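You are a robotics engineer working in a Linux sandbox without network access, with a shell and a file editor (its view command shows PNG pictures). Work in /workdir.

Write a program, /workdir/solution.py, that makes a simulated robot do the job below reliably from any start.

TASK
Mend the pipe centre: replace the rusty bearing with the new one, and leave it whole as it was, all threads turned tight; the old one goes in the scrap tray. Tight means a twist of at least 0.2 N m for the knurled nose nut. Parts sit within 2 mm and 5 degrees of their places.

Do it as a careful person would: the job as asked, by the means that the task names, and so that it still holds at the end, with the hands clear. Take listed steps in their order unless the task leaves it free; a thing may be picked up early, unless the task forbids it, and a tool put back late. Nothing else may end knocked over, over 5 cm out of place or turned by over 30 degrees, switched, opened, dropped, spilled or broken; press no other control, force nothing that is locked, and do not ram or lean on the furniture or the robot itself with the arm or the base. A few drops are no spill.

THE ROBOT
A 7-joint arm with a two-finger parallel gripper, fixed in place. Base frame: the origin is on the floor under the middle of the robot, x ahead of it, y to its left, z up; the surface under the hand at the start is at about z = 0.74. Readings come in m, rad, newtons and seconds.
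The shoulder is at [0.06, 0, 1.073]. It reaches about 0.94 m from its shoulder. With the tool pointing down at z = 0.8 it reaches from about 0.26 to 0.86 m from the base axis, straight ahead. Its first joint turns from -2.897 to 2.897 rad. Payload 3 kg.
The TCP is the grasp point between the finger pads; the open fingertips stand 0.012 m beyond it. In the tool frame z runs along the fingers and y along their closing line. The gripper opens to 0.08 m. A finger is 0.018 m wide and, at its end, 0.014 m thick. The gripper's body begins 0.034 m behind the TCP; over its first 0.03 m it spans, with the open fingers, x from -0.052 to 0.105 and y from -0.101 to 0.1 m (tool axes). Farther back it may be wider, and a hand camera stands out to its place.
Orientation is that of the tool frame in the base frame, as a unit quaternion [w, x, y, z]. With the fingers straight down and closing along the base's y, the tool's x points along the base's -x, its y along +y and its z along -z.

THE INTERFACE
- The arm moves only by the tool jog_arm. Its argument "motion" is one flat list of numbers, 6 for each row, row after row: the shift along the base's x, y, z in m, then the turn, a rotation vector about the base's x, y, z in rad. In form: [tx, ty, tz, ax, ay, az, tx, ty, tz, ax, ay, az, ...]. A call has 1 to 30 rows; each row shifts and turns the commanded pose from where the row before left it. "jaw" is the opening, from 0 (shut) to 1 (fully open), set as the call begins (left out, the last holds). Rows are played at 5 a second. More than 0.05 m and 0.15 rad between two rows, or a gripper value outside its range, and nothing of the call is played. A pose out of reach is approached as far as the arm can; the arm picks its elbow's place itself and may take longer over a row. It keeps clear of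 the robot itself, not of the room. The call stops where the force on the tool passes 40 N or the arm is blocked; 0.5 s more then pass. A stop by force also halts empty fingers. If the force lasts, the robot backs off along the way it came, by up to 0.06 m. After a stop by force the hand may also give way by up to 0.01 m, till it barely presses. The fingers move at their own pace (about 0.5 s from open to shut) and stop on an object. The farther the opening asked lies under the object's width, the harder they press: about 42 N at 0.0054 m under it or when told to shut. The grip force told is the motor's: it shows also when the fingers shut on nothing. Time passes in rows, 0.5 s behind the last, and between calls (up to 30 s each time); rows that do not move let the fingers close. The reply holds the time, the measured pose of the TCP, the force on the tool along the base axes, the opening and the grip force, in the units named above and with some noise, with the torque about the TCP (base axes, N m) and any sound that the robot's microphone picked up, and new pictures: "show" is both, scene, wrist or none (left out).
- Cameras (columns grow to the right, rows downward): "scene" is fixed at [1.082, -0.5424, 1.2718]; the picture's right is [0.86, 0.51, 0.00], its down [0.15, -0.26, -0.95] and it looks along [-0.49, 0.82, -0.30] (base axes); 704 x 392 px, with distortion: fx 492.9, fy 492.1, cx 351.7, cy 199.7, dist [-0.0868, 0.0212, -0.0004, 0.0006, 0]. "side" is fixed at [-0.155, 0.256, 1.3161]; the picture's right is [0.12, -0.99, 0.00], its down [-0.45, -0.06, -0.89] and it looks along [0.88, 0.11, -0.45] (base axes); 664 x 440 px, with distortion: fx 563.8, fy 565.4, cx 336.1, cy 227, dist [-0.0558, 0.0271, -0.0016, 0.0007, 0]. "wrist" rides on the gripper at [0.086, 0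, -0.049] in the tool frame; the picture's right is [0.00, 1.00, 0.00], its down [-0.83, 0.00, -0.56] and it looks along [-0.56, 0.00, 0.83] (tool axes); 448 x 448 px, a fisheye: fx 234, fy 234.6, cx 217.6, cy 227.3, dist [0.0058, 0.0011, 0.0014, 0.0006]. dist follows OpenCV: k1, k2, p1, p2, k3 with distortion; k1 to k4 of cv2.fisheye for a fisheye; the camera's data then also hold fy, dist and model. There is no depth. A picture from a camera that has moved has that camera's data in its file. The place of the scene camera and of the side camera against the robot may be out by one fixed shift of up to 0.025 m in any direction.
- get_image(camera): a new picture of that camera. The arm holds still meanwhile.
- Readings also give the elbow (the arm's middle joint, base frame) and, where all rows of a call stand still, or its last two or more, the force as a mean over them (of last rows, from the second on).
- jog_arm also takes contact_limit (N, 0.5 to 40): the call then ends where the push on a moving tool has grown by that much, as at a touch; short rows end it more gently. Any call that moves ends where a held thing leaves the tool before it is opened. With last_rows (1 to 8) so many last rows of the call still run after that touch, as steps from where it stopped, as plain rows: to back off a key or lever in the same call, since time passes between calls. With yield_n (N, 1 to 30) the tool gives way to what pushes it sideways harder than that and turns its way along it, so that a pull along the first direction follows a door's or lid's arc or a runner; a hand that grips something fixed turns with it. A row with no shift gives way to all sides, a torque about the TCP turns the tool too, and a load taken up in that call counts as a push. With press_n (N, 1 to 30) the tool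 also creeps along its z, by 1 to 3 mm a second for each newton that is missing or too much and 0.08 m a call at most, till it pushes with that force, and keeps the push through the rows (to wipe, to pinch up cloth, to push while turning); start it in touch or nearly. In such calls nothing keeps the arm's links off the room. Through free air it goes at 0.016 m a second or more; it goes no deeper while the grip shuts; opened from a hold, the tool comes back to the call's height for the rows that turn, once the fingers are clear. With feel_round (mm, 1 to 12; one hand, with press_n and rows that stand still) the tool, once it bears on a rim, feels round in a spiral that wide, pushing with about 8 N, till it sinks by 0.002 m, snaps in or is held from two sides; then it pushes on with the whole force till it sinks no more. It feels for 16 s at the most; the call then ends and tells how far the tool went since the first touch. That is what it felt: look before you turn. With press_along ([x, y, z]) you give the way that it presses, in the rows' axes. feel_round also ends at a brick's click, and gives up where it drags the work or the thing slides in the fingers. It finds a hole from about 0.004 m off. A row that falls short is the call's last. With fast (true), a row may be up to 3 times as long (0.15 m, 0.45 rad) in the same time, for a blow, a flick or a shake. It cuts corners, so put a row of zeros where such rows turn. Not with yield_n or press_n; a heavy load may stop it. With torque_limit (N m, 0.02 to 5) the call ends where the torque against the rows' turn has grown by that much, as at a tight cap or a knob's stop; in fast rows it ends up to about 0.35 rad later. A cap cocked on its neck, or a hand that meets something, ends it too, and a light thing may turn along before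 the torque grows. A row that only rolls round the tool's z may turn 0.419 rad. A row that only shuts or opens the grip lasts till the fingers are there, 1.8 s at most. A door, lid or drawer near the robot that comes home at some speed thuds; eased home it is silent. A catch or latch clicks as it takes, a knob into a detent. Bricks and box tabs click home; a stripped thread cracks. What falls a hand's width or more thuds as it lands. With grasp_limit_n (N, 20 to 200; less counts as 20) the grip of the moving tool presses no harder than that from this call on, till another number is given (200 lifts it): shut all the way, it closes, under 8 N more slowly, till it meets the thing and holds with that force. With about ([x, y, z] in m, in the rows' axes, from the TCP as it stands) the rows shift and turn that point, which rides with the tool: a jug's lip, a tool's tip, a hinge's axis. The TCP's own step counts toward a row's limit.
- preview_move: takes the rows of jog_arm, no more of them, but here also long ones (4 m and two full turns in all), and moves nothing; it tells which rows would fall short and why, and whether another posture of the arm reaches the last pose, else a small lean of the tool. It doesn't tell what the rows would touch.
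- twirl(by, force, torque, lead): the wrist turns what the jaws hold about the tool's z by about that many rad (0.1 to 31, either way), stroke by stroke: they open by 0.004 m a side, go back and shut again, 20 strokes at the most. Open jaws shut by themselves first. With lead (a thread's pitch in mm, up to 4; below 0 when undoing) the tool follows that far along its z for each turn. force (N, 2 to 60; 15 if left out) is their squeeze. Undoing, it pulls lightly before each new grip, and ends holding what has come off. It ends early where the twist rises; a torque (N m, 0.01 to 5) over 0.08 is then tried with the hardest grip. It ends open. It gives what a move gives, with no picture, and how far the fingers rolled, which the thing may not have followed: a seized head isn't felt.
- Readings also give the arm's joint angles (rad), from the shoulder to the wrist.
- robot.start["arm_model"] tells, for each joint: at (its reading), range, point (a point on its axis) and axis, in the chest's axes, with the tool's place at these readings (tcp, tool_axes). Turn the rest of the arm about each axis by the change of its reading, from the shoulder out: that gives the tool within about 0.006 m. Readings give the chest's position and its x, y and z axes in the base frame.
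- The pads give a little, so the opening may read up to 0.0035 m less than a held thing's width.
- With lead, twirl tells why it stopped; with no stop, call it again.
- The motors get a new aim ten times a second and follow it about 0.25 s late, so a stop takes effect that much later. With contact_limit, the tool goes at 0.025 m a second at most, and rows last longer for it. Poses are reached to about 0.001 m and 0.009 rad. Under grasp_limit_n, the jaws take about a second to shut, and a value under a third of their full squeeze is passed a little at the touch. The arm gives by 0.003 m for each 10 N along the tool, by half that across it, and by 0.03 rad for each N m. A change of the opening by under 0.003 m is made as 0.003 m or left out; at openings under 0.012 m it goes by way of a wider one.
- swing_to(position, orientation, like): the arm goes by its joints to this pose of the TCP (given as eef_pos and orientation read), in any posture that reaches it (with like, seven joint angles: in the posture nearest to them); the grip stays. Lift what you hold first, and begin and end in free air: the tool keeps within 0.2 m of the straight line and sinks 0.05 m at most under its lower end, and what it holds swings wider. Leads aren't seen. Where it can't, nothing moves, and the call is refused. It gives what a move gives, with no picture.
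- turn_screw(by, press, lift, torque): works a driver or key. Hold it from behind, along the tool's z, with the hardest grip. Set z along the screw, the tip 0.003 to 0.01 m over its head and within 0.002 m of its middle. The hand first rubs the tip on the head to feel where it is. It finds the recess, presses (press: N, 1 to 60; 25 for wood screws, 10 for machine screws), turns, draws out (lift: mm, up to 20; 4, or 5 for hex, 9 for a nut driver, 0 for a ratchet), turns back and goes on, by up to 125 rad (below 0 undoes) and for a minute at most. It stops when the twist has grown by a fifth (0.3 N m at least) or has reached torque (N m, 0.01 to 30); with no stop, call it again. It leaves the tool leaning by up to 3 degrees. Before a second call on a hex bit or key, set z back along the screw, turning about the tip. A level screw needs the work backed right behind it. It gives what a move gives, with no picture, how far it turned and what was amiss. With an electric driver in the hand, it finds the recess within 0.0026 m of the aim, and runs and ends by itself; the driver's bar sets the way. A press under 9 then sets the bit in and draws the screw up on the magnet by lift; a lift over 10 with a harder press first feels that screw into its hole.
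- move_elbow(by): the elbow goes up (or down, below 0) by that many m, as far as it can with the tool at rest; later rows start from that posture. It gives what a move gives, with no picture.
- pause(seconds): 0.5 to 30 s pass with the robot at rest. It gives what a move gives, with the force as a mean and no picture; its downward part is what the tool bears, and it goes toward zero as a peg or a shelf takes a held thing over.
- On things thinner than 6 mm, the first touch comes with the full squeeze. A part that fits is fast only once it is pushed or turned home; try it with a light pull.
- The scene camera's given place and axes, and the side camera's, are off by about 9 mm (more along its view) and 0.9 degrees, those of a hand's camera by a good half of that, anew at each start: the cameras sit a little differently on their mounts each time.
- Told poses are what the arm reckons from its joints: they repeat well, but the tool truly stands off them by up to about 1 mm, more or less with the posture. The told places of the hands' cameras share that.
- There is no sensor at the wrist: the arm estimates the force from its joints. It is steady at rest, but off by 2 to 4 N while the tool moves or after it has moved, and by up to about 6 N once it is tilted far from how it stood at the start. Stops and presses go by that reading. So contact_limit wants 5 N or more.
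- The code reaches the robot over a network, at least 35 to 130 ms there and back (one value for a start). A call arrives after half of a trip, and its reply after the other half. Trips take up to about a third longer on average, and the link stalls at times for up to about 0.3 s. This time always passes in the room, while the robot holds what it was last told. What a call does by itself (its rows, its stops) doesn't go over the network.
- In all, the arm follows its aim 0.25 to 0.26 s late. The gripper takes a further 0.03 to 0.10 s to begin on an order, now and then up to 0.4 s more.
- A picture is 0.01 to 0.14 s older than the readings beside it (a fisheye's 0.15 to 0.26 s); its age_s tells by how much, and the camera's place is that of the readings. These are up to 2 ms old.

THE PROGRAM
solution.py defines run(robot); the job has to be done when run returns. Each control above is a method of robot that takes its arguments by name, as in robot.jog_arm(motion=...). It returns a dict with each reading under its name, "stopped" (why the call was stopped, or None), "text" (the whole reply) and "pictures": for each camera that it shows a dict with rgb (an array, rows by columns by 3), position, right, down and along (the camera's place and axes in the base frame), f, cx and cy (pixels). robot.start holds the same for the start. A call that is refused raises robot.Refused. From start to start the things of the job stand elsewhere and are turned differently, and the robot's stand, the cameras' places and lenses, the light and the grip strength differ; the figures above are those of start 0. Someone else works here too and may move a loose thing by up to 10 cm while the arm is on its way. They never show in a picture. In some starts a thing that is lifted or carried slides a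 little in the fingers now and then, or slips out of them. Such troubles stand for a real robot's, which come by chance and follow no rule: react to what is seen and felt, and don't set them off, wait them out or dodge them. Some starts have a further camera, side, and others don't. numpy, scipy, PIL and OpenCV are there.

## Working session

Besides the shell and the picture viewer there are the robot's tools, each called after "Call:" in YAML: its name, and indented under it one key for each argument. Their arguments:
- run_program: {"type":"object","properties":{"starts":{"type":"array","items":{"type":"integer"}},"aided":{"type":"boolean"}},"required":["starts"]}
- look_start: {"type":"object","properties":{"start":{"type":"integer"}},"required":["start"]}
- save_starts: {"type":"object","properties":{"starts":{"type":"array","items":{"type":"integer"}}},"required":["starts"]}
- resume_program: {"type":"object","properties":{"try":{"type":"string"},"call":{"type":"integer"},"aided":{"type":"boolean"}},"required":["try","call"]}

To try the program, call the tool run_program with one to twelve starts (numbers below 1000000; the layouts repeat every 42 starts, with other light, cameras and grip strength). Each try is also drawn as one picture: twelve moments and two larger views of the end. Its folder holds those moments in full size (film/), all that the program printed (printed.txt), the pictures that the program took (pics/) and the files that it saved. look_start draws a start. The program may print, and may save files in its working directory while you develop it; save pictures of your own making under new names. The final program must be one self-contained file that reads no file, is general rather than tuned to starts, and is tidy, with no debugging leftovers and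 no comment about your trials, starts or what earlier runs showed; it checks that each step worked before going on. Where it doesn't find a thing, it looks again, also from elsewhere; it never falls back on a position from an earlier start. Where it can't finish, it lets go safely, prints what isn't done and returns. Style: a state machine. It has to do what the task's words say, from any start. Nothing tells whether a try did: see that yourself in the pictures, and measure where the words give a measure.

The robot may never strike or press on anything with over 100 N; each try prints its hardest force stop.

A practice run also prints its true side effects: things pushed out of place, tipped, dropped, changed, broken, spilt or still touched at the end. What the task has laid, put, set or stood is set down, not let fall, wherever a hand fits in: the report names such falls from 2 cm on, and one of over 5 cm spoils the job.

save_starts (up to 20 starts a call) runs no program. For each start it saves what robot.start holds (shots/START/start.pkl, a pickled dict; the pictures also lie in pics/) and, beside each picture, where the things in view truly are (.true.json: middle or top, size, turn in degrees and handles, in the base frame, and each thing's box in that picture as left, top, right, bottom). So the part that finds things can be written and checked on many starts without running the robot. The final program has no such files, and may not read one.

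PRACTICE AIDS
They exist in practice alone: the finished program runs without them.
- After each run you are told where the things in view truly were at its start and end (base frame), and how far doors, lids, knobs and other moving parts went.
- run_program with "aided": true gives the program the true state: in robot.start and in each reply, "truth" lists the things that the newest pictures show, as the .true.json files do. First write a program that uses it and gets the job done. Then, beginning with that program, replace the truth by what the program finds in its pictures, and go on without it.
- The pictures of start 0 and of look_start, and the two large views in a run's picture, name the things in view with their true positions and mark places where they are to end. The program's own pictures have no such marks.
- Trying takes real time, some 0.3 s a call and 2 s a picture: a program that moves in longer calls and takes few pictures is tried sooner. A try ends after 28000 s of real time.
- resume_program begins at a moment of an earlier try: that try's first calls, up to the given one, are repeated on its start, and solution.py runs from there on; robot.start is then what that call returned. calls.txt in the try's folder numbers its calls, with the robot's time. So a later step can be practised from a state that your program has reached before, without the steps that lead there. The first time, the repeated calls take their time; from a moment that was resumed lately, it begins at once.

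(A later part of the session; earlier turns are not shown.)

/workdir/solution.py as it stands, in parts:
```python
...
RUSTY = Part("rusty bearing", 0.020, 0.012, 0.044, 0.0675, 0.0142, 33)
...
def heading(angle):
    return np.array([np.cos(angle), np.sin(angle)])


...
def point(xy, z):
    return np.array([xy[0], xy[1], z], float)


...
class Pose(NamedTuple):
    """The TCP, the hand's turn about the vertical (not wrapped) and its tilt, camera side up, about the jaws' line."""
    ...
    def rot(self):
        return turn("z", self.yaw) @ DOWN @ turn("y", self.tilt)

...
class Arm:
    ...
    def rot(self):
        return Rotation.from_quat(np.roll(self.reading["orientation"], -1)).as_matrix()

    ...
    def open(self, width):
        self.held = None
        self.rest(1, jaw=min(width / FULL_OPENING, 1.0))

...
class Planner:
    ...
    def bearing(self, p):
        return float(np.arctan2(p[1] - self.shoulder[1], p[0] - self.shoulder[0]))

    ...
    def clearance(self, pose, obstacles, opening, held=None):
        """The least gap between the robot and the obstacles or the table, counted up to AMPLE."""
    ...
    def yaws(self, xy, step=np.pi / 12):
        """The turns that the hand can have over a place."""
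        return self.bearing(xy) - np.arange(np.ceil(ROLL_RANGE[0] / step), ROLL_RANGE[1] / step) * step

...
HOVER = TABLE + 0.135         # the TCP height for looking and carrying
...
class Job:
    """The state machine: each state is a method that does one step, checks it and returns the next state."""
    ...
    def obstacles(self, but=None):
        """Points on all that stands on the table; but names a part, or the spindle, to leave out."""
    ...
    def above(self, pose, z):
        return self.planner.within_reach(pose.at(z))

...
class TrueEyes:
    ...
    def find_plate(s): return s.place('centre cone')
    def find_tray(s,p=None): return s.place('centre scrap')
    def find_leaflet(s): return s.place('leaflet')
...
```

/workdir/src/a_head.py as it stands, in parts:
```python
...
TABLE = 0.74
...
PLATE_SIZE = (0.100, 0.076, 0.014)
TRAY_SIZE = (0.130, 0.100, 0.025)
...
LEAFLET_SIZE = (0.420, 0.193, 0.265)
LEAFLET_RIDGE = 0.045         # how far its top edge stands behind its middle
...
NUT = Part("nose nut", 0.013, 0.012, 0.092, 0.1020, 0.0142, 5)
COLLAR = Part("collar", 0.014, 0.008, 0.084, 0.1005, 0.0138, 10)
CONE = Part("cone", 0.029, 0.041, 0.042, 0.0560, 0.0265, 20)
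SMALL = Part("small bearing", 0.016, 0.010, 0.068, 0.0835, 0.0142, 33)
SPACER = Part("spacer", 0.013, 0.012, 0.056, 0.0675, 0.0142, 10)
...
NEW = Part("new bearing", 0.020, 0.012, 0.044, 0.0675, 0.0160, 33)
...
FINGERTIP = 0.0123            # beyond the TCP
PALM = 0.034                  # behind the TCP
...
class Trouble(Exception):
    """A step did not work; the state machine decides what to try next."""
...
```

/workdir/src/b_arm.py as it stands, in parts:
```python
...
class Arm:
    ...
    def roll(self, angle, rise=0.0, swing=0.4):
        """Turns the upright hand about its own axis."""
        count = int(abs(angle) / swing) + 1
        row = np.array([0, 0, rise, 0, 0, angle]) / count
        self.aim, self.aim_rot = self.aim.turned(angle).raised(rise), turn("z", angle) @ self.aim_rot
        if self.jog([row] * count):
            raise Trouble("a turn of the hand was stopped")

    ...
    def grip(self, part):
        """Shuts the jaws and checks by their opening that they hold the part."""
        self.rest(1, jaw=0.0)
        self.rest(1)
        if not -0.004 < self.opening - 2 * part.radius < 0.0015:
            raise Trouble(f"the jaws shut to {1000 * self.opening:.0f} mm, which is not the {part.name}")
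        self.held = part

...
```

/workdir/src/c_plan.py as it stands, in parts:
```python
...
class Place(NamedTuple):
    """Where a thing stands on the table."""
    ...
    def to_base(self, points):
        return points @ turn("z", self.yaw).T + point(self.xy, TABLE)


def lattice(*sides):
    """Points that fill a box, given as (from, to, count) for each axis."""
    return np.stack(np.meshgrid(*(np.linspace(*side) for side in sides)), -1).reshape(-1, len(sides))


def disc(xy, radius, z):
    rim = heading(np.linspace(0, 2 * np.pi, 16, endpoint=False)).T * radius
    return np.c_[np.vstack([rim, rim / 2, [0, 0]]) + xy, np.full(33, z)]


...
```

```bash
cd /workdir && grep "truth" runs/015_start31/log.txt | cut -c1-110 | head -8; cat > fake3.py <<'E'
import pickle,sys,numpy as np,time
exec(open('solution.py').read())
np.set_printoptions(precision=3,suppress=True)
st=16
L=pickle.load(open(f'runs/011_start{st}/log.pkl','rb'))
class R: start=pickle.load(open(f'shots/{st}/start.pkl','rb')); Refused=KeyError
class T: truth={t['name']:t for *_,r in L for t in r.get('truth') or []}
job=Job(R); e=job.eyes=TrueEyes(T)
job.plate,job.tray,job.leaflet=e.find_plate(),e.find_tray(),e.find_leaflet(); job.spindle=job.plate.xy
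pl=job.planner; ob=job.obstacles(); foot0=np.array([.003,0,.009])+Pose(0,0,.5236).rot.T@[0,0,-.005]; print(foot0)
az=pl.bearing(job.tray.xy); print(az,pl.yaws(job.tray.xy)-az)
for shift in (0,.015,.025):
  for tilt in np.radians([-15,10,20,30]):
    out=[]
    for yaw in az+np.array([0,2.36,2.62,2.88,3.14]):
        pose=Pose(np.zeros(3),yaw,tilt); foot=point(job.tray.xy-shift*heading(az),.744+.02*abs(np.sin(tilt-.5236))); pose=pose._replace(p=foot-pose.rot@foot0)
        out.append('%.3f/%.3f'%(pl.clearance(pose,ob,.05,RUSTY),pl.clearance(job.above(pose,HOVER),ob,.05,RUSTY)))
    print(shift,round(np.degrees(tilt)),out)
E
python3 fake3.py
```

```text
   truth {'name': 'new bearing', 'centre': [0.498, 0.612, 0.746], 'size': [0.04, 0.04, 0.012], 'yaw': -174.0, 
   truth {'name': 'new bearing', 'centre': [0.493, 0.283, 0.746], 'size': [0.04, 0.04, 0.012], 'yaw': 179.0, '
   truth {'name': 'new bearing', 'centre': [0.494, 0.309, 0.746], 'size': [0.04, 0.04, 0.012], 'yaw': 177.0, '
   truth {'name': 'new bearing', 'centre': [0.494, 0.309, 0.746], 'size': [0.04, 0.04, 0.012], 'yaw': 177.0, '
   truth {'name': 'new bearing', 'centre': [0.506, 0.212, 0.746], 'size': [0.04, 0.04, 0.012], 'yaw': 178.0, '
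   truth {'name': 'new bearing', 'centre': [0.506, 0.212, 0.746], 'size': [0.04, 0.04, 0.012], 'yaw': 178.0, '
   truth {'name': 'bearing spacer', 'centre': [0.37, 0.685, 0.746], 'size': [0.026, 0.026, 0.012], 'yaw': -48.
   truth {'name': 'small front bearing', 'centre': [0.313, 0.465, 0.745], 'size': [0.032, 0.032, 0.01], 'yaw':
[0.    0.    0.013]
0.37503836511764116 [ 3.142  2.88   2.618  2.356  2.094  1.833  1.571  1.309  1.047  0.785
  0.524  0.262  0.    -0.262 -0.524 -0.785 -1.047 -1.309]
0 -15 ['-0.049/0.025', '-0.139/0.025', '-0.148/0.025', '-0.153/0.025', '-0.155/0.025']
0 10 ['-0.137/0.025', '-0.074/0.025', '-0.069/0.025', '-0.065/0.025', '-0.064/0.025']
0 20 ['-0.177/0.025', '-0.055/0.025', '-0.001/0.025', '-0.001/0.025', '0.001/0.025']
0 30 ['-0.219/0.025', '-0.005/0.025', '-0.002/0.025', '-0.005/0.025', '-0.005/0.025']
0.015 -15 ['0.000/0.025', '-0.124/0.025', '-0.133/0.025', '-0.138/0.025', '-0.140/0.025']
0.015 10 ['-0.122/0.025', '-0.059/0.025', '-0.054/0.025', '-0.051/0.025', '-0.049/0.025']
0.015 20 ['-0.162/0.025', '0.000/0.025', '0.001/0.025', '0.000/0.025', '0.000/0.025']
0.015 30 ['-0.204/0.025', '-0.002/0.025', '-0.004/0.025', '-0.003/0.025', '-0.003/0.025']
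0.025 -15 ['-0.004/0.025', '-0.114/0.025', '-0.123/0.025', '-0.128/0.025', '-0.130/0.025']
0.025 10 ['-0.112/0.025', '-0.050/0.025', '-0.003/0.025', '-0.005/0.025', '-0.004/0.025']
0.025 20 ['-0.153/0.025', '-0.004/0.025', '-0.003/0.025', '-0.002/0.025', '-0.001/0.025']
0.025 30 ['-0.194/0.025', '-0.003/0.025', '-0.003/0.025', '-0.003/0.025', '-0.004/0.025']
```

```bash
cd /workdir && cat > vlib.py <<'E'
import pickle,glob,numpy as np,cv2
np.set_printoptions(precision=4,suppress=True,linewidth=200)
def load(run):
    P=pickle.load(open(run+'/pics.pkl','rb'))
    for p in P:
        p['pic']['rgb']=cv2.imdecode(p['pic']['rgb'],1); p['T']={t['name']:t for t in p['truth'] or []}
    return P
def proj(pic,P):
    d=P-pic['position']; c=np.stack([d@pic['right'],d@pic['down'],d@pic['along']],-1)
    r=np.hypot(c[...,0],c[...,1])+1e-12; th=np.arctan2(r,c[...,2]); k=pic['dist']
    td=th*(1+k[0]*th**2+k[1]*th**4+k[2]*th**6+k[3]*th**8)
    return np.stack([pic['cx']+pic['f']*td*c[...,0]/r,pic['cy']+pic['fy']*td*c[...,1]/r],-1)
def rect(pic,xy,z,half,res):
    g=np.arange(-half,half+res/2,res); X,Y=np.meshgrid(xy[0]+g,xy[1]-g); uv=proj(pic,np.stack([X,Y,0*X+z],-1)).astype(np.float32)
    return cv2.remap(pic['rgb'],uv[...,0],uv[...,1],cv2.INTER_CUBIC)
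def mont(ims,cols,path='pics/m.png'):
    h=max(i.shape[0] for i in ims); w=max(i.shape[1] for i in ims); rows=-(-len(ims)//cols); M=np.zeros((rows*h,cols*w,3),np.uint8)
    for k,i in enumerate(ims): M[k//cols*h:k//cols*h+i.shape[0],k%cols*w:k%cols*w+i.shape[1]]=i
    cv2.imwrite(path,M[...,::-1])
TRUE={'nose nut':'knurled nose nut','collar':'retaining collar','cone':'centre cone','small bearing':'small front bearing','spacer':'bearing spacer','rusty bearing':'rusty bearing','new bearing':'new bearing'}
E
python3 - <<'E'
from vlib import *
ims=[]
for st in (1,4,7,10,22,36):
    P=load(f'runs/015_start{st}')
    row=[]
    for name in ('nose nut','collar','cone','small bearing','spacer','new bearing'):
        p=[p for p in P if p['part']==name and p['state'][0]=='fetch'][-1]; t=p['T'][TRUE[name]]
        row.append(rect(p['pic'],t['centre'],t['foot_top_z'][1],.044,.0004))
    p=[p for p in P if p['state'][0]=='scrap'][-1]; t=p['T']['rusty bearing']; row.append(rect(p['pic'],t['centre'],t['foot_top_z'][1],.044,.0004))
    p=[p for p in P if p['state'][0]=='measure'][1]; t=p['T']['knurled nose nut']; row.append(rect(p['pic'],t['centre'],t['foot_top_z'][1],.044,.0004))
    ims+=row
mont(ims,8)
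E
```

```text
(no output)
```

View /workdir/pics/m.png

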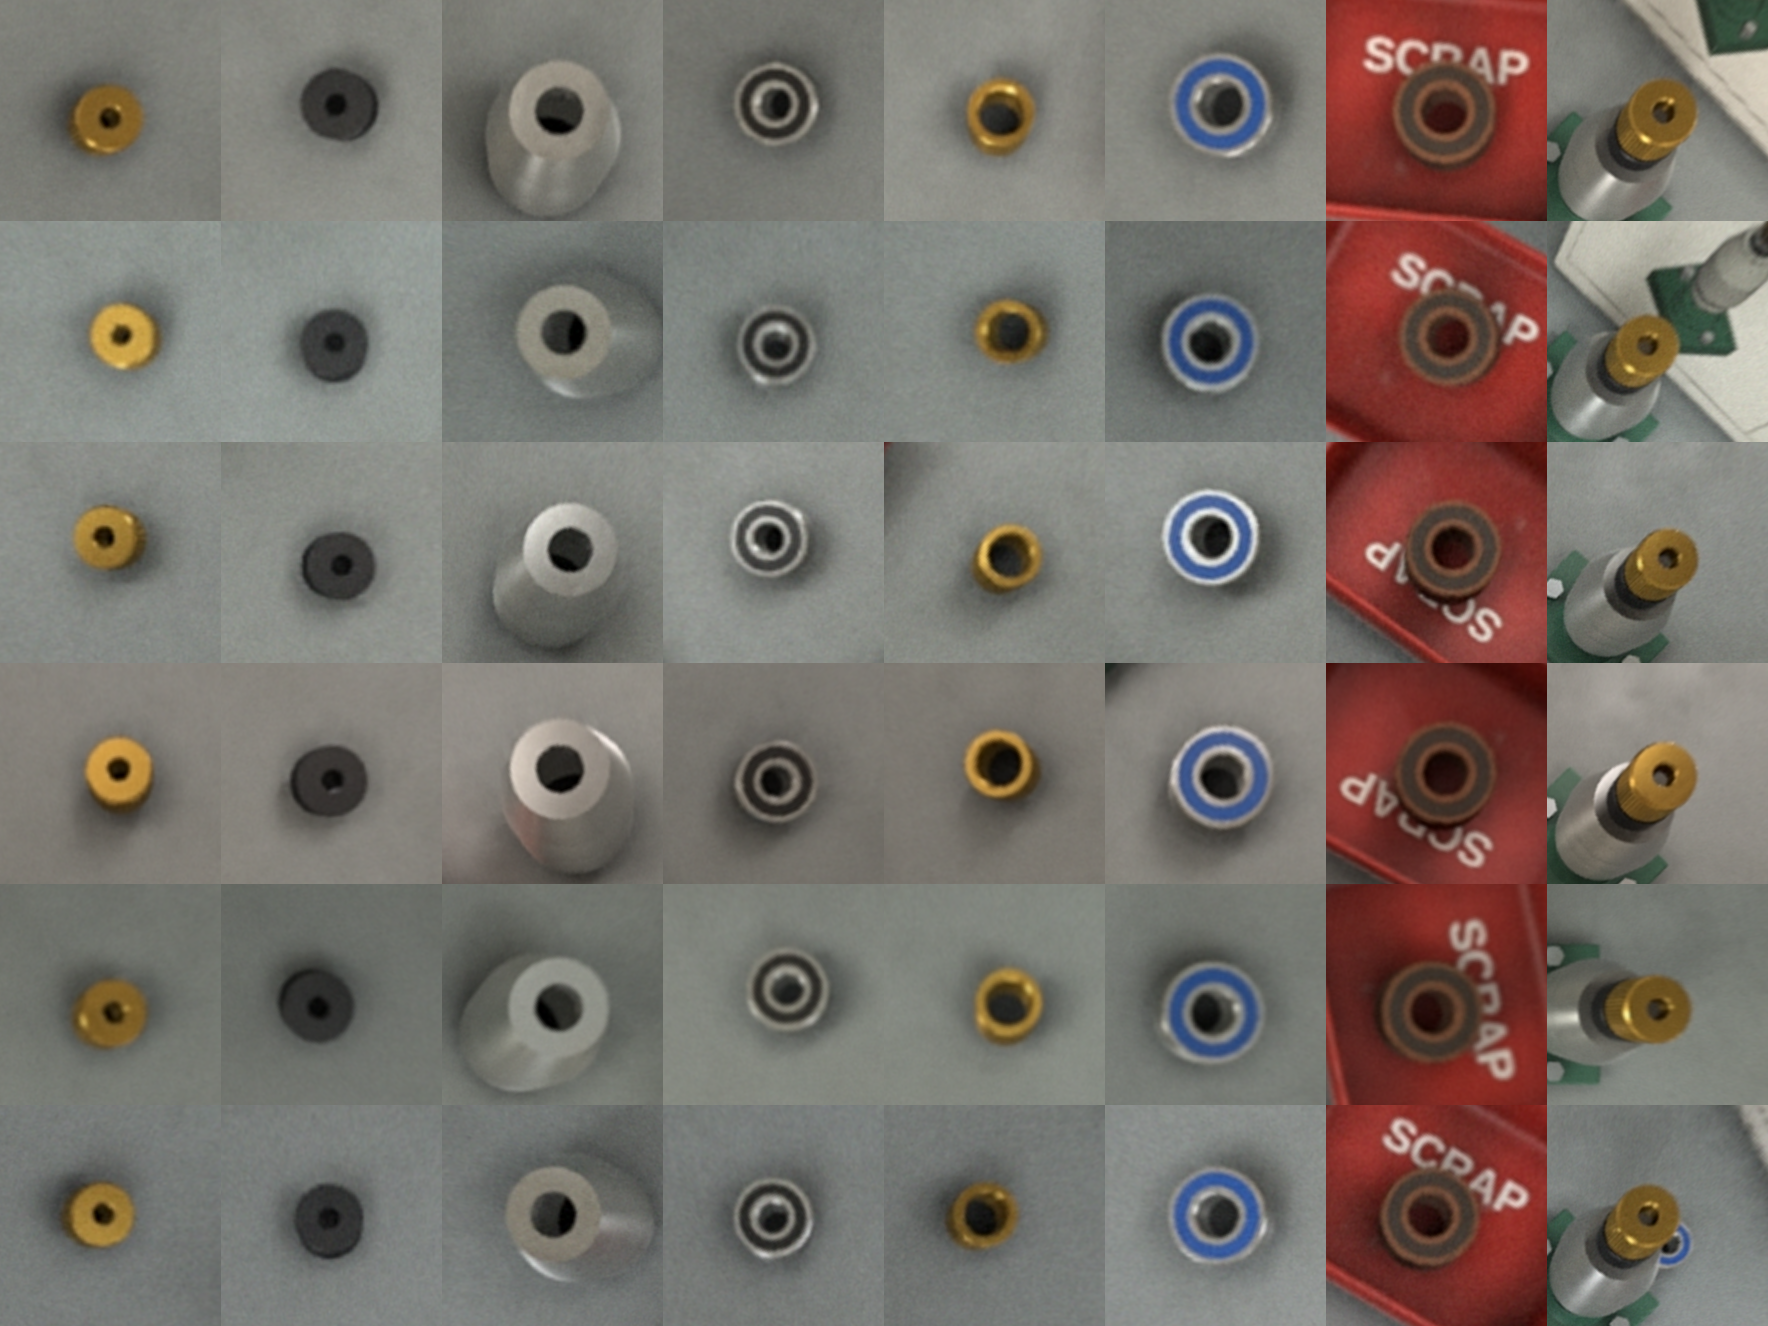

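```bash
cd /workdir && python3 - <<'E'
from vlib import *
ims=[]
for st in (10,12,22,31):
    P=[p for p in load(f'runs/015_start{st}') if p['state'][0]=='survey']
    for p in P:
        im=rect(p['pic'],(.5,.25),.74,.85,.004); ims.append(im)
    print(st,[(p['pic']['f'],p['pic']['cx'],p['pic']['cy']) for p in P[:1]],[np.median(p['pic']['rgb'][190:230,190:260].reshape(-1,3),0) for p in P])
mont(ims,4)
E
```

```text
10 [(234.0, 217.6, 227.3)] [array([139., 122., 115.]), array([129., 125., 117.]), array([106., 103.,  96.]), array([139., 135., 129.])]
12 [(234.0, 217.6, 227.3)] [array([113., 120., 123.]), array([140., 148., 154.]), array([48. , 56.5, 53. ]), array([111., 119., 123.])]
22 [(234.0, 217.6, 227.3)] [array([124.,  78.,  73.]), array([103., 106., 100.]), array([126., 129., 121.]), array([119., 123., 116.])]
31 [(234.0, 217.6, 227.3)] [array([116., 121., 117.]), array([155., 160., 156.]), array([55., 62., 54.]), array([116., 120., 116.])]
```

View /workdir/pics/m.png

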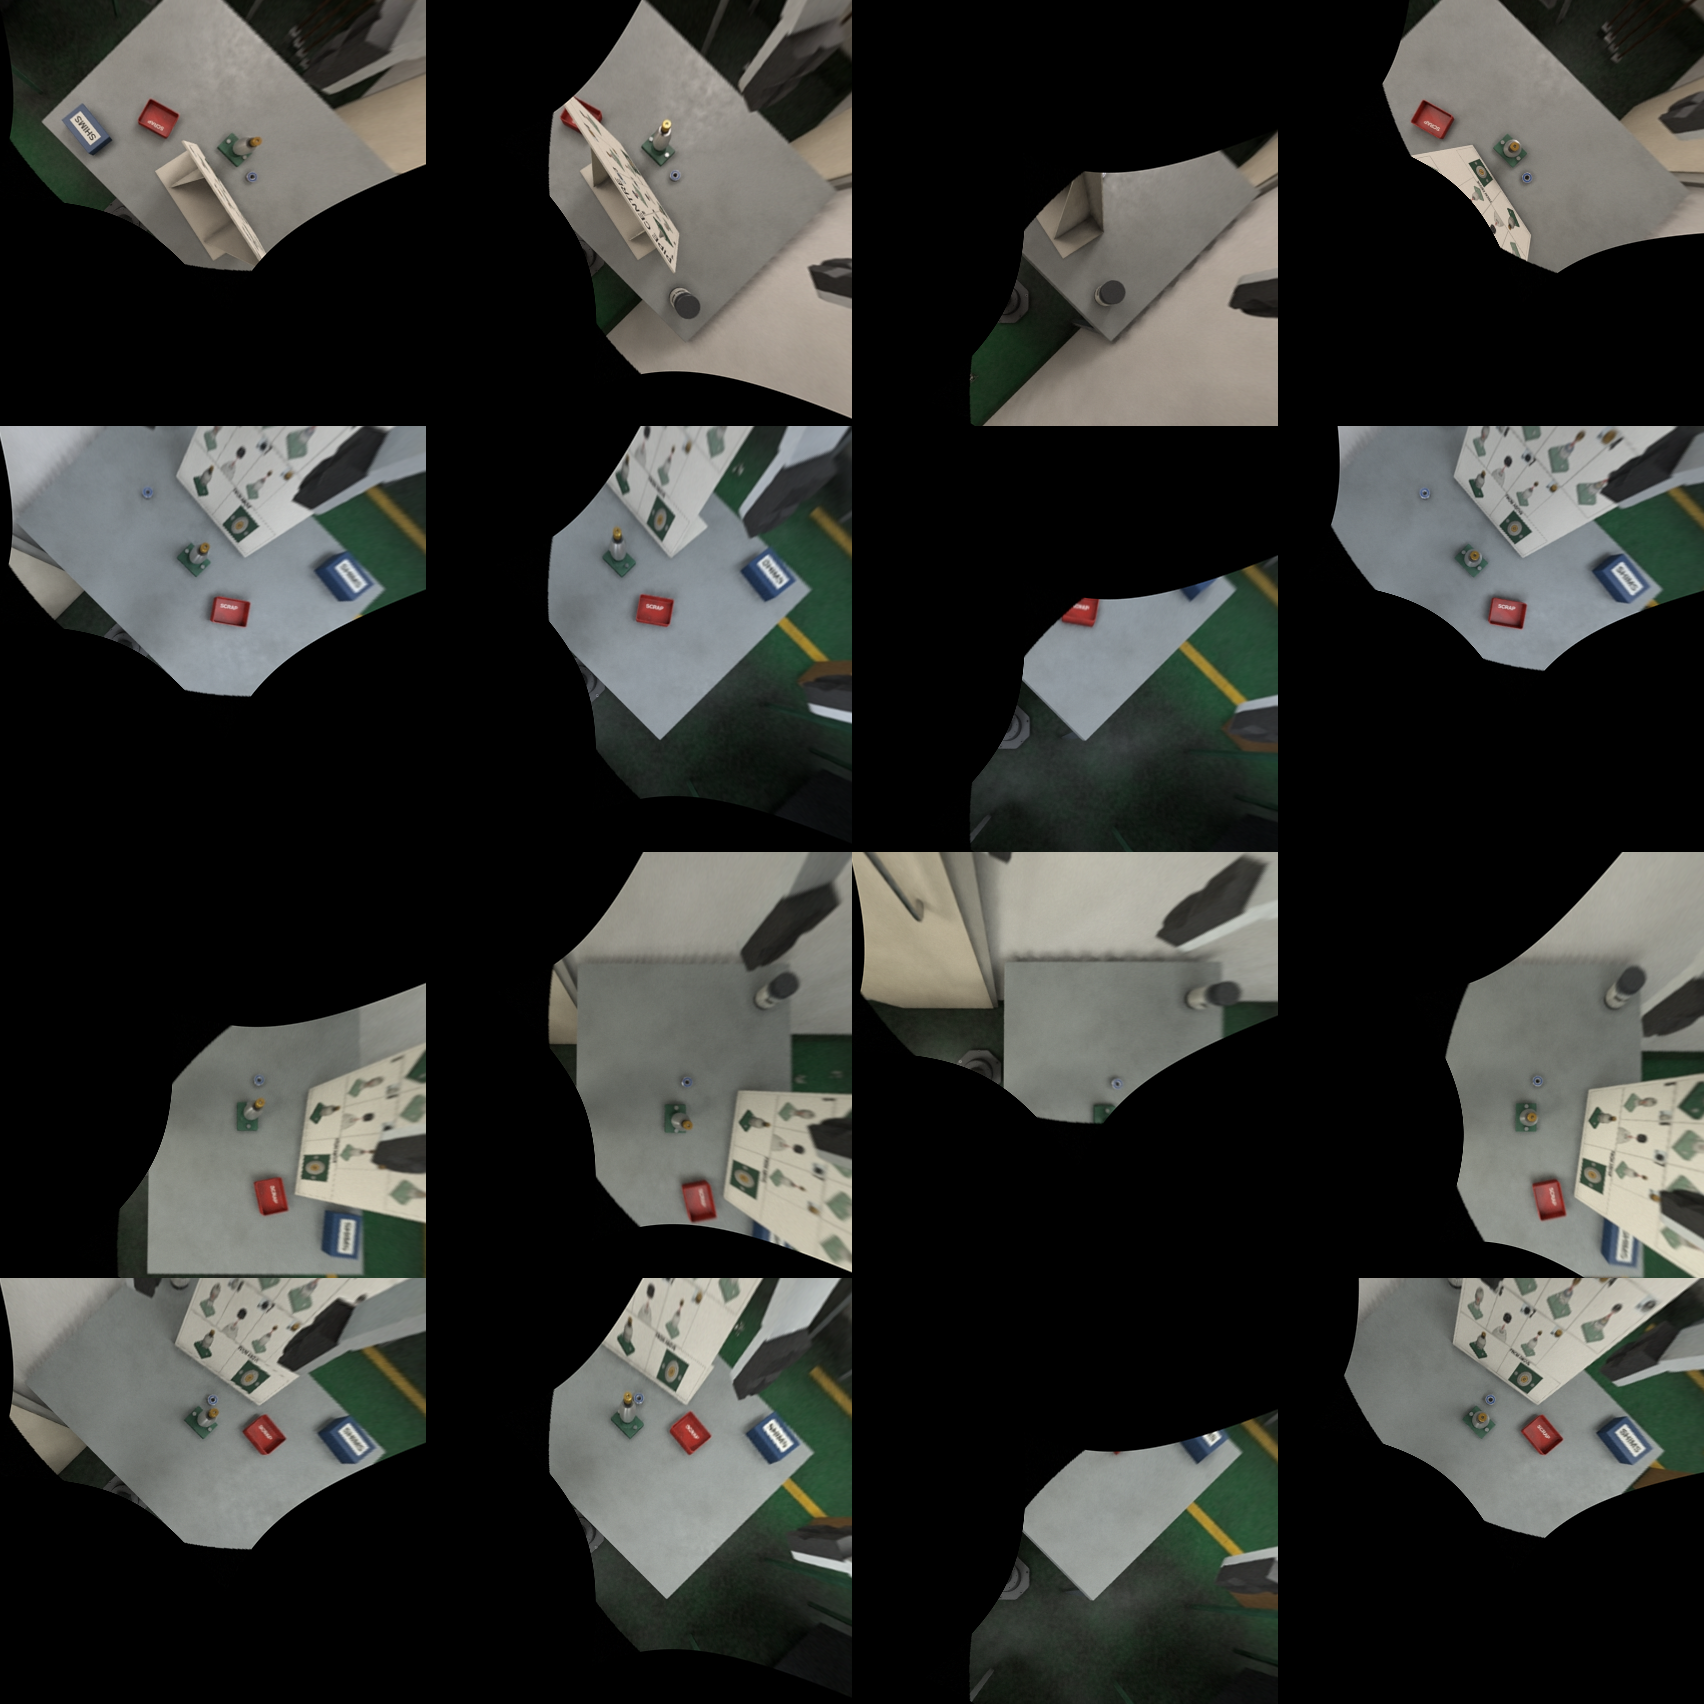

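```bash
cd /workdir
cat > src/d_vision.py <<'E'
# ---------------------------------------------------------------- seeing

# Colours as multiples of the table's; each part's top face as rings (outer radius, colour), from the outside in.
BRASS, STEEL, RUST = (1.25, 0.95, 0.33), (1.2, 1.2, 1.2), (0.9, 0.55, 0.38)
BLACK, HOLE = (0.4, 0.4, 0.4), (0.28, 0.27, 0.25)
FACES = {
    NUT: ((0.013, BRASS), (0.004, HOLE)),
    COLLAR: ((0.014, BLACK), (0.0042, (0.17, 0.17, 0.17))),
    CONE: ((0.0185, STEEL), (0.009, HOLE)),
    SMALL: ((0.016, STEEL), (0.0137, BLACK), (0.0088, STEEL), (0.006, HOLE)),
    SPACER: ((0.013, BRASS), (0.0087, HOLE)),
    RUSTY: ((0.02, RUST), (0.0175, (0.55, 0.45, 0.38)), (0.0115, RUST), (0.0085, HOLE)),
    NEW: ((0.02, STEEL), (0.0175, (0.45, 0.7, 1.2)), (0.0115, STEEL), (0.0085, BLACK)),
}


def ramp(values, low, high):
    return np.clip((values - low) / (high - low), 0, 1)


def outline(length, width, z, count=4):
    """Points along the sides of a level rectangle."""
    points = lattice((-length / 2, length / 2, count + 1), (-width / 2, width / 2, count), (z, z, 1))
    return points[(np.abs(points[:, :2]) > (length / 2 - 1e-6, width / 2 - 1e-6)).any(1)]


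class View:
    """A wrist picture in logarithmic colours. The mount is the camera's error: a shift and a turn in its own axes."""

    def __init__(self, picture, pose, opening, held, mount):
        self.picture, self.mount = picture, mount
        self.colours = np.log(cv2.GaussianBlur(picture["rgb"].astype(np.float32), (0, 0), 0.6) + 6)
        hidden = (picture["rgb"].max(2) < 12).astype(np.uint8)
        hidden = cv2.morphologyEx(hidden, cv2.MORPH_OPEN, np.ones((15, 15)))
        bodies = [lattice((-0.011, 0.011, 3), (side * opening / 2, side * (opening / 2 + 0.026), 3),
                          (-PALM, FINGERTIP, 3)) for side in (-1, 1)]
        bodies.append(lattice((-0.03, 0.03, 3), (-0.1, 0.1, 9), (-PALM, -PALM, 1)))
        if held:
            bodies += [np.vstack([disc((0, 0), held.radius, held.hold - z) for z in (0, held.height)])]
        for body in bodies:
            pixels = self.project(body @ pose.rot.T + pose.p).astype(np.int32)
            cv2.fillConvexPoly(hidden, cv2.convexHull(pixels), 1)
        self.usable = 1 - cv2.dilate(hidden, np.ones((15, 15))).astype(np.float32)

    def frame(self, mount=None):
        """The camera's place, and its axes as columns."""
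        mount = self.mount if mount is None else mount
        axes = np.column_stack([self.picture[name] for name in ("right", "down", "along")])
        return self.picture["position"] + axes @ mount[:3], axes @ Rotation.from_rotvec(mount[3:]).as_matrix()

    def project(self, points, mount=None):
        lens, (position, axes) = self.picture, self.frame(mount)
        rays = (points - position) @ axes
        aside = np.hypot(rays[..., 0], rays[..., 1]) + 1e-9
        angle = np.arctan2(aside, rays[..., 2])
        angle = angle * np.polyval([*lens["dist"][::-1], 1], angle ** 2)
        return rays[..., :2] * (angle / aside)[..., None] * (lens["f"], lens["fy"]) + (lens["cx"], lens["cy"])

    def sample(self, image, points):
        """The image's values where a table of points shows in it; zero outside."""
        pixels = self.project(points).astype(np.float32)
        return cv2.remap(image, pixels[..., 0], pixels[..., 1], cv2.INTER_LINEAR)

    def plan(self, centre, reach, cell, z):
        """The level square round the centre, as from straight above: its points, their colours, and which are seen."""
        count = int(reach / cell)
        side = (-count * cell, count * cell, 2 * count + 1)
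        points = lattice(side, side, (0, 0, 1)).reshape(side[2], side[2], 3) + point(centre, z)
        return points, self.sample(self.colours, points), self.sample(self.usable, points) > 0.99

    def table_colour(self, centre, reach):
        """The commonest colour round a place on the table, or None if too little of it is seen."""
        _, colours, seen = self.plan(centre, reach, 0.005, TABLE)
        return np.median(colours[seen], axis=0) if seen.mean() > 0.3 else None

    def tint(self, name):
        """For each pixel, from 0 to 1, how much it has the named colour."""
        red, green, blue = cv2.split(self.colours)
        return self.usable * {"red": ramp(red - np.maximum(green, blue), 0.35, 0.7),
                              "green": ramp(green - red, 0.15, 0.35) * ramp(green - blue, 0.0, 0.1),
                              "blue": ramp(blue - red, 0.15, 0.45),
                              "brass": ramp(red - blue, 0.35, 0.7) * ramp(green - blue, 0.2, 0.45)}[name]

    def likeness(self, part, centre, reach, floor, close=False):
        """How well the part's top face fits at each point round the centre; close also draws the side that shows."""
        cell = 0.0005 if close else 0.001
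        half, top = int((part.radius + 0.005) / cell), floor + part.height
        points, colours, seen = self.plan(centre, reach + half * cell, cell, top)
        if not seen.any():
            return points[:1, :1], np.zeros((1, 1))
        colours[~seen] = np.median(colours[seen], axis=0)
        camera = self.frame()[0]
        offsets = lattice(*[(-half * cell, half * cell, 2 * half + 1)] * 2).reshape(2 * half + 1, -1, 2)
        pattern = np.ones((*offsets.shape[:2], 3), np.float32)
        if close and part != CONE:
            for depth in np.linspace(0, part.height, 8):
                shift = (camera[:2] - centre) * depth / (camera[2] - top + depth)
                pattern[np.linalg.norm(offsets - shift, axis=2) < part.radius] = 0.75 * np.array(FACES[part][0][1])
        for radius, colour in FACES[part]:
            pattern[np.linalg.norm(offsets, axis=2) < radius] = colour
        blur = 0.9 * np.linalg.norm(camera - point(centre, top)) / self.picture["f"]
        pattern = np.log(cv2.GaussianBlur(pattern, (0, 0), blur / cell))
        weights = np.float32(np.linalg.norm(offsets, axis=2) < half * cell)[..., None]
        pattern = weights * (pattern - (weights * pattern).sum((0, 1)) / weights.sum())

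        def correlate(image, kernel):
            return cv2.matchTemplate(image, kernel, cv2.TM_CCORR)

        colours -= colours.mean((0, 1))
        spread = sum(correlate(c * c, weights) - correlate(c, weights) ** 2 / weights.sum() for c in cv2.split(colours))
        energy = (pattern ** 2).sum()
        fit = correlate(colours, pattern) / np.sqrt(energy * np.maximum(spread, 0.3 * energy))
        return points[half:-half, half:-half], fit * seen[half:-half, half:-half]

    def best_fit(self, part, centre, floor):
        """The place near the centre where the part fits best, and how well."""
        points, fit = self.likeness(part, centre, 0.005, floor, close=True)
        return points.reshape(-1, 3)[fit.argmax(), :2], fit.max()

    def find(self, part, centre, reach, floor=TABLE, least=0.7):
        """The place of the part, standing at the height of floor within reach of the centre; or None."""
        points, fit = self.likeness(part, centre, reach, floor)
        peaks = (fit == cv2.dilate(fit, np.ones((15, 15)))) & (fit > least - 0.25)
        found, camera = [], self.frame()[0]
        for peak in points[peaks][np.argsort(-fit[peaks])][:6]:
            xy, score = self.best_fit(part, peak[:2], floor)
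            ray = (peak - camera) / (peak[2] - camera[2])
            rivals = [self.best_fit(other, (peak + ray * (other.height - part.height))[:2], floor)[1]
                      for other in FACES if other != part]
            if score > max(least, *rivals):
                found.append((score, xy))
        return max(found, key=lambda find: find[0])[1] if found else None


def locate(views, images, marks, centre, reach, cell, yaws):
    """Searches, coarse to fine, for the place where a thing's marks best agree with the pictures.

    marks(margin) lists, for each kind of image, points of the thing that should be lit in it and points round the
    thing that should not. Tells the place and, for each view, the agreement from 0 to 1.
    """
    yaw_step = yaws[1] - yaws[0] if len(yaws) > 1 else 0.0
    for margin in (cell, 0.008, 0.005):
        side = (-reach, reach, 2 * int(reach / cell) + 1)
        spots = lattice(side, side) + centre
        best = None
        for yaw in yaws:
            scores = np.zeros((len(views), len(spots)))
            for kind, (inside, outside) in enumerate(marks(margin)):
                points = Place((0, 0), yaw).to_base(np.vstack([inside, outside])) + np.c_[spots, 0 * spots[:, 0]][:, None]
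                for row, view in enumerate(views):
                    lit = view.sample(images[row][kind], points)
                    scores[row] += lit[:, :len(inside)].mean(1) - lit[:, len(inside):].mean(1)
            index = scores.sum(0).argmax()
            if best is None or scores[:, index].sum() > best[1].sum():
                best = Place(spots[index], yaw), scores[:, index] / len(images[0])
        centre, reach, cell, yaw_step = best[0].xy, 1.5 * cell, cell / 3, yaw_step / 3
        yaws = np.unique(best[0].yaw + yaw_step * np.arange(-4, 5))
    return best


def find_plate(views, centre, reach):
    """The pipe centre: a green plate with a brass nut high over it, in two views at least."""
    def marks(margin):
        length, width, height = PLATE_SIZE
        nut = NUT.seat + NUT.height / 2
        return [(outline(length - 0.016, width - 0.016, height), outline(length + 3 * margin, width + 3 * margin, height)),
                (disc((0, 0), 0.008, nut)[::4], disc((0, 0), 0.035, nut)[:16:2])]

    images = [(view.tint("green"), view.tint("brass")) for view in views]
    place, scores = locate(views, images, marks, centre, reach, 0.013, np.arange(6) * np.pi / 6)
    return place if (scores > 0.4).sum() >= 2 else None


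def find_tray(views, centre, reach):
    def marks(margin):
        length, width, height = TRAY_SIZE
        return [(outline(length - 2 * margin, width - 2 * margin, height / 2),
                 outline(length + 2 * margin, width + 2 * margin, height / 2))]

    place, scores = locate(views, [(view.tint("red"),) for view in views], marks, centre, reach, 0.015,
                           np.arange(8) * np.pi / 8)
    return place if scores.max() > 0.5 else None


def find_blue_ring(views, centre, reach):
    """The new bearing from afar, by its blue seal."""
    def marks(margin):
        return [(disc((0, 0), 0.0145, NEW.height)[:16], disc((0, 0), 0.025 + margin, NEW.height)[:16])]

    images = [(cv2.dilate(view.tint("blue"), np.ones((3, 3))),) for view in views]
    place, scores = locate(views, images, marks, centre, reach, 0.008, [0.0])
    return place.xy if scores.max() > 0.45 else None


def find_leaflet(views, near):
    """The leaning leaflet, by the edges of its page, which is paler than the table."""
    def marks(margin):
        width, depth, height = LEAFLET_SIZE
        slope = np.array([0, depth / 2 + LEAFLET_RIDGE, height])
        page = np.linalg.norm(slope)
        rims = []
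        for inset in (margin, -margin):
            side = width / 2 - inset
            rim = [(x, inset) for x in np.linspace(-0.9 * side, 0.9 * side, 8)]
            rim += [(x, up) for x in (-side, side) for up in np.linspace(0.1 * page, 0.9 * page, 5)]
            rims.append(np.array([(x, -depth / 2, 0) + slope * up / page for x, up in rim]))
        return [rims]

    tables = [view.table_colour(near, 0.16) for view in views]
    views = [view for view, table in zip(views, tables) if table is not None]
    images = [(view.usable * ramp((view.colours - table).mean(2), 0.12, 0.3),)
              for view, table in zip(views, [table for table in tables if table is not None])]
    place, scores = locate(views, images, marks, near, 0.5, 0.02, np.arange(48) * np.pi / 24)
    return place if scores.max() > 0.3 else None


class TableMap:
    """Which part of the table round the spindle is bare."""
    REACH, CELL = 0.6, 0.005

    def __init__(self, views, centre):
        self.centre, self.bare = centre, False
        for view in views:
            table = view.table_colour(centre, 0.16)
            self.points, colours, seen = view.plan(centre, self.REACH, self.CELL, TABLE)
            if table is not None:
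                change = cv2.blur(colours, (2, 2)) - table
                shade = change.mean(2)
                self.bare |= seen & (-0.5 < shade) & (shade < 0.3) & (np.ptp(change, axis=2) < 0.12)
        self.bare = cv2.morphologyEx(np.uint8(self.bare), cv2.MORPH_CLOSE, np.ones((2, 2)))
        self.room = None

    def mark(self, xy, radius, bare):
        self.bare[np.linalg.norm(self.points[..., :2] - xy, axis=2) < radius] = bare
        self.room = cv2.distanceTransform(np.pad(self.bare, 1), cv2.DIST_L2, 5)[1:-1, 1:-1] * self.CELL

    def bare_radius(self, xy):
        column, row = np.clip(np.round((xy - self.centre + self.REACH) / self.CELL), 0, len(self.room) - 1).astype(int)
        return self.room[row, column]


def is_bare(view, xy, radius):
    """Whether nothing shows on the table within the radius of the place."""
    points, colours, seen = view.plan(xy, radius, 0.002, TABLE)
    seen &= np.linalg.norm(points[..., :2] - xy, axis=2) < radius
    return not seen.any() or (np.abs(colours[seen] - np.median(colours[seen], axis=0)).max(1) > 0.4).mean() < 0.01


def calibrate(views, guess):
    """From views of the nut with the hand turned about it: the spindle's place and the error of the camera's mount."""
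    top = TABLE + NUT.seat + NUT.height
    sights = [(view, view.find(NUT, guess, 0.03, top - NUT.height, least=0.55)) for view in views]
    sights = [(view, view.project(point(xy, top))) for view, xy in sights if xy is not None]
    if len(sights) < 4:
        raise Trouble("the nut does not show from close by")

    def errors(x):
        misses = [view.project(point(x[:2], top), x[2:]) - pixel for view, pixel in sights]
        return np.r_[np.ravel(misses) / 0.7, x[2:5] / 0.004, x[5:] / 0.007]

    fit = least_squares(errors, np.r_[guess, np.zeros(6)], x_scale=0.001, loss="soft_l1")
    if np.abs(fit.fun[:-6]).max() > 6:
        raise Trouble("the views of the nut do not agree")
    return fit.x[:2], fit.x[2:]


E
cat >> vlib.py <<'E'
def prog():
    g={}; exec(''.join(open(f'src/{n}.py').read() for n in ('a_head','b_arm','c_plan','d_vision')),g); return type('M',(),{k:(staticmethod(v) if callable(v) and not isinstance(v,type) else v) for k,v in g.items() if not k.startswith('__')})
def view(M,p,mount=np.zeros(6)):
    from scipy.spatial.transform import Rotation
    R=Rotation.from_quat(np.roll(p['ori'],-1)).as_matrix(); pose=M.Pose(np.array(p['pos']),np.arctan2(-R[0,1],R[1,1]),np.arcsin(R[2,0]))
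    return M.View(p['pic'],pose,p['width'],{q.name:q for q in M.FACES}.get(p['held']),mount)
E
cat > vt1.py <<'E'
from vlib import *
import sys,time
M=prog(); parts={q.name:q for q in M.FACES}
for run in sys.argv[1:]:
    P=load(run); t0=time.time()
    T={}
    for p in P[:9]: T.update(p['T'])
    c=np.array(T['knurled nose nut']['centre'][:2])
    V=[view(M,p) for p in P if p['state'][0]=='measure'][:5]
    sc=[v.best_fit(M.NUT,c,.832)[1] for v in V]
    xy,mount=M.calibrate(V,c+[.006,-.005])
    print(run[-7:],'nut err',np.round((xy-P[-1]['spindle'])*1000,1),'mount',np.round(mount*1000,1),'scores',np.round(sc,2),end=' | ')
    for p in P:
        if p['state'][0]=='fetch':
            part=parts[p['part']]; t=np.array(p['T'][TRUE[part.name]]['centre'][:2]); v=view(M,p,mount)
            f=v.find(part,t+[.02,.01],.13)
            print(part.name[:3],'NONE' if f is None else '%.1f/%.2f'%(np.linalg.norm(f-t)*1000,v.best_fit(part,f,.74)[1]),'(%.2f)'%max(v.best_fit(o,t,.74)[1] for o in M.FACES if o!=part),end=' ')
    print('%.0fs'%(time.time()-t0))
E
python3 vt1.py runs/015_start* runs/013_start*
```

```text
_start1 nut err [-0.5 -0.3] mount [ 2.4 -0.3  4.5 -1.9  0.3 -0.5] scores [0.75 0.79 0.84 0.78 0.46] | new 1.4/0.85 (0.59) new 1.0/0.88 (0.63) spa 0.7/0.84 (0.64) sma 0.0/0.88 (0.49) con 0.5/0.83 (0.24) col 0.5/0.95 (0.75) nos 1.1/0.83 (0.57) 3s
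start10 nut err [-0.2  0.2] mount [ 2.6 -1.2  2.  -0.5  3.4  1.3] scores [0.82 0.82 0.76 0.65 0.8 ] | new 0.7/0.84 (0.71) spa 1.1/0.86 (0.65) sma 1.1/0.89 (0.61) con 1.1/0.86 (0.31) col 1.0/0.95 (0.71) nos 0.0/0.73 (0.37) 3s
start12 nut err [-0.  -0.1] mount [ 0.4 -2.6 -0.5  1.4 -1.  -0.8] scores [0.82 0.86 0.82 0.82 0.52] | new 1.4/0.86 (0.59) new 0.7/0.88 (0.61) spa 1.4/0.87 (0.68) sma 0.5/0.90 (0.49) con 0.7/0.87 (0.25) col 0.5/0.97 (0.74) nos 1.1/0.82 (0.56) 3s
start16 nut err [ 0.  -0.1] mount [-1.6 -5.1  0.5  1.4 -0.9 -0.1] scores [0.78 0.79 0.75 0.81 0.34] | 1s
start22 nut err [-0.6 -0.5] mount [ 5.4  0.2  3.7 -2.1  3.5  1.2] scores [0.75 0.78 0.87 0.75 0.48] | new 1.5/0.85 (0.63) spa 1.6/0.86 (0.64) sma 0.5/0.91 (0.60) con 0.5/0.83 (0.35) col 0.7/0.94 (0.72) nos 1.1/0.81 (0.55) 3s
start31 nut err [ 0.3 -0.4] mount [-1.1  1.8 -3.5  1.2 -0.6 -0. ] scores [0.78 0.79 0.81 0.79 0.49] | new 0.7/0.87 (0.58) new 0.7/0.84 (0.65) new 1.1/0.86 (0.59) new 1.1/0.87 (0.72) new 0.7/0.88 (0.59) spa 1.4/0.88 (0.68) sma 0.5/0.90 (0.47) con 1.1/0.82 (0.33) col 1.6/0.97 (0.75) nos 0.5/0.72 (0.37) 4s
start36 nut err [ 0.3 -0.4] mount [-1.3  1.8 -2.   0.5  0.1  0.5] scores [0.76 0.76 0.86 0.82 0.49] | new 0.7/0.85 (0.63) new 1.1/0.89 (0.62) spa 1.6/0.88 (0.68) sma 1.0/0.89 (0.49) con 1.6/0.84 (0.21) col 1.0/0.97 (0.74) nos 1.1/0.76 (0.42) 3s
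_start4 nut err [-0.2 -0.4] mount [ 0.6  5.1 -2.2 -0.1  0.  -0.1] scores [0.76 0.58 0.76 0.74 0.4 ] | new 0.7/0.84 (0.61) new 1.6/0.84 (0.66) spa 1.1/0.88 (0.67) sma 0.5/0.89 (0.54) con 0.7/0.86 (0.19) col 1.5/0.96 (0.75) nos 1.0/0.71 (0.31) 3s
_start7 nut err [0.6 0.2] mount [ 4.9 -1.6 -6.   3.5  3.   0.9] scores [0.79 0.84 0.8  0.58 0.83] | new 0.7/0.84 (0.67) new 0.7/0.81 (0.68) spa 0.0/0.86 (0.67) sma 1.0/0.79 (0.56) con 1.0/0.86 (0.30) col 1.1/0.96 (0.75) nos 0.7/0.80 (0.54) 3s
_start9 nut err [-0.1 -0. ] mount [-2.3  4.1 -4.7  0.9 -4.8 -2.1] scores [0.8  0.7  0.82 0.81 0.5 ] | new 0.0/0.87 (0.64) spa 1.1/0.88 (0.65) sma 1.1/0.91 (0.54) con 0.5/0.85 (0.34) col 1.0/0.97 (0.75) nos 0.0/0.82 (0.58) 3s
start19 nut err [ 0.3 -0.2] mount [-2.   2.8 -5.1  1.2 -0.2  0.4] scores [0.79 0.83 0.81 0.8  0.53] | new 1.1/0.86 (0.61) spa 0.5/0.87 (0.67) sma 1.0/0.89 (0.47) con 0.5/0.87 (0.34) col 2.5/0.97 (0.75) nos 1.1/0.84 (0.60) 3s
start26 nut err [-0.  -0.3] mount [-2.2  2.5  0.3 -1.3 -2.6 -1. ] scores [0.78 0.82 0.85 0.82 0.49] | new 1.1/0.84 (0.65) spa 0.0/0.86 (0.66) sma 1.4/0.92 (0.59) con 1.0/0.84 (0.22) col 1.5/0.97 (0.75) nos 0.0/0.76 (0.59) 2s
```

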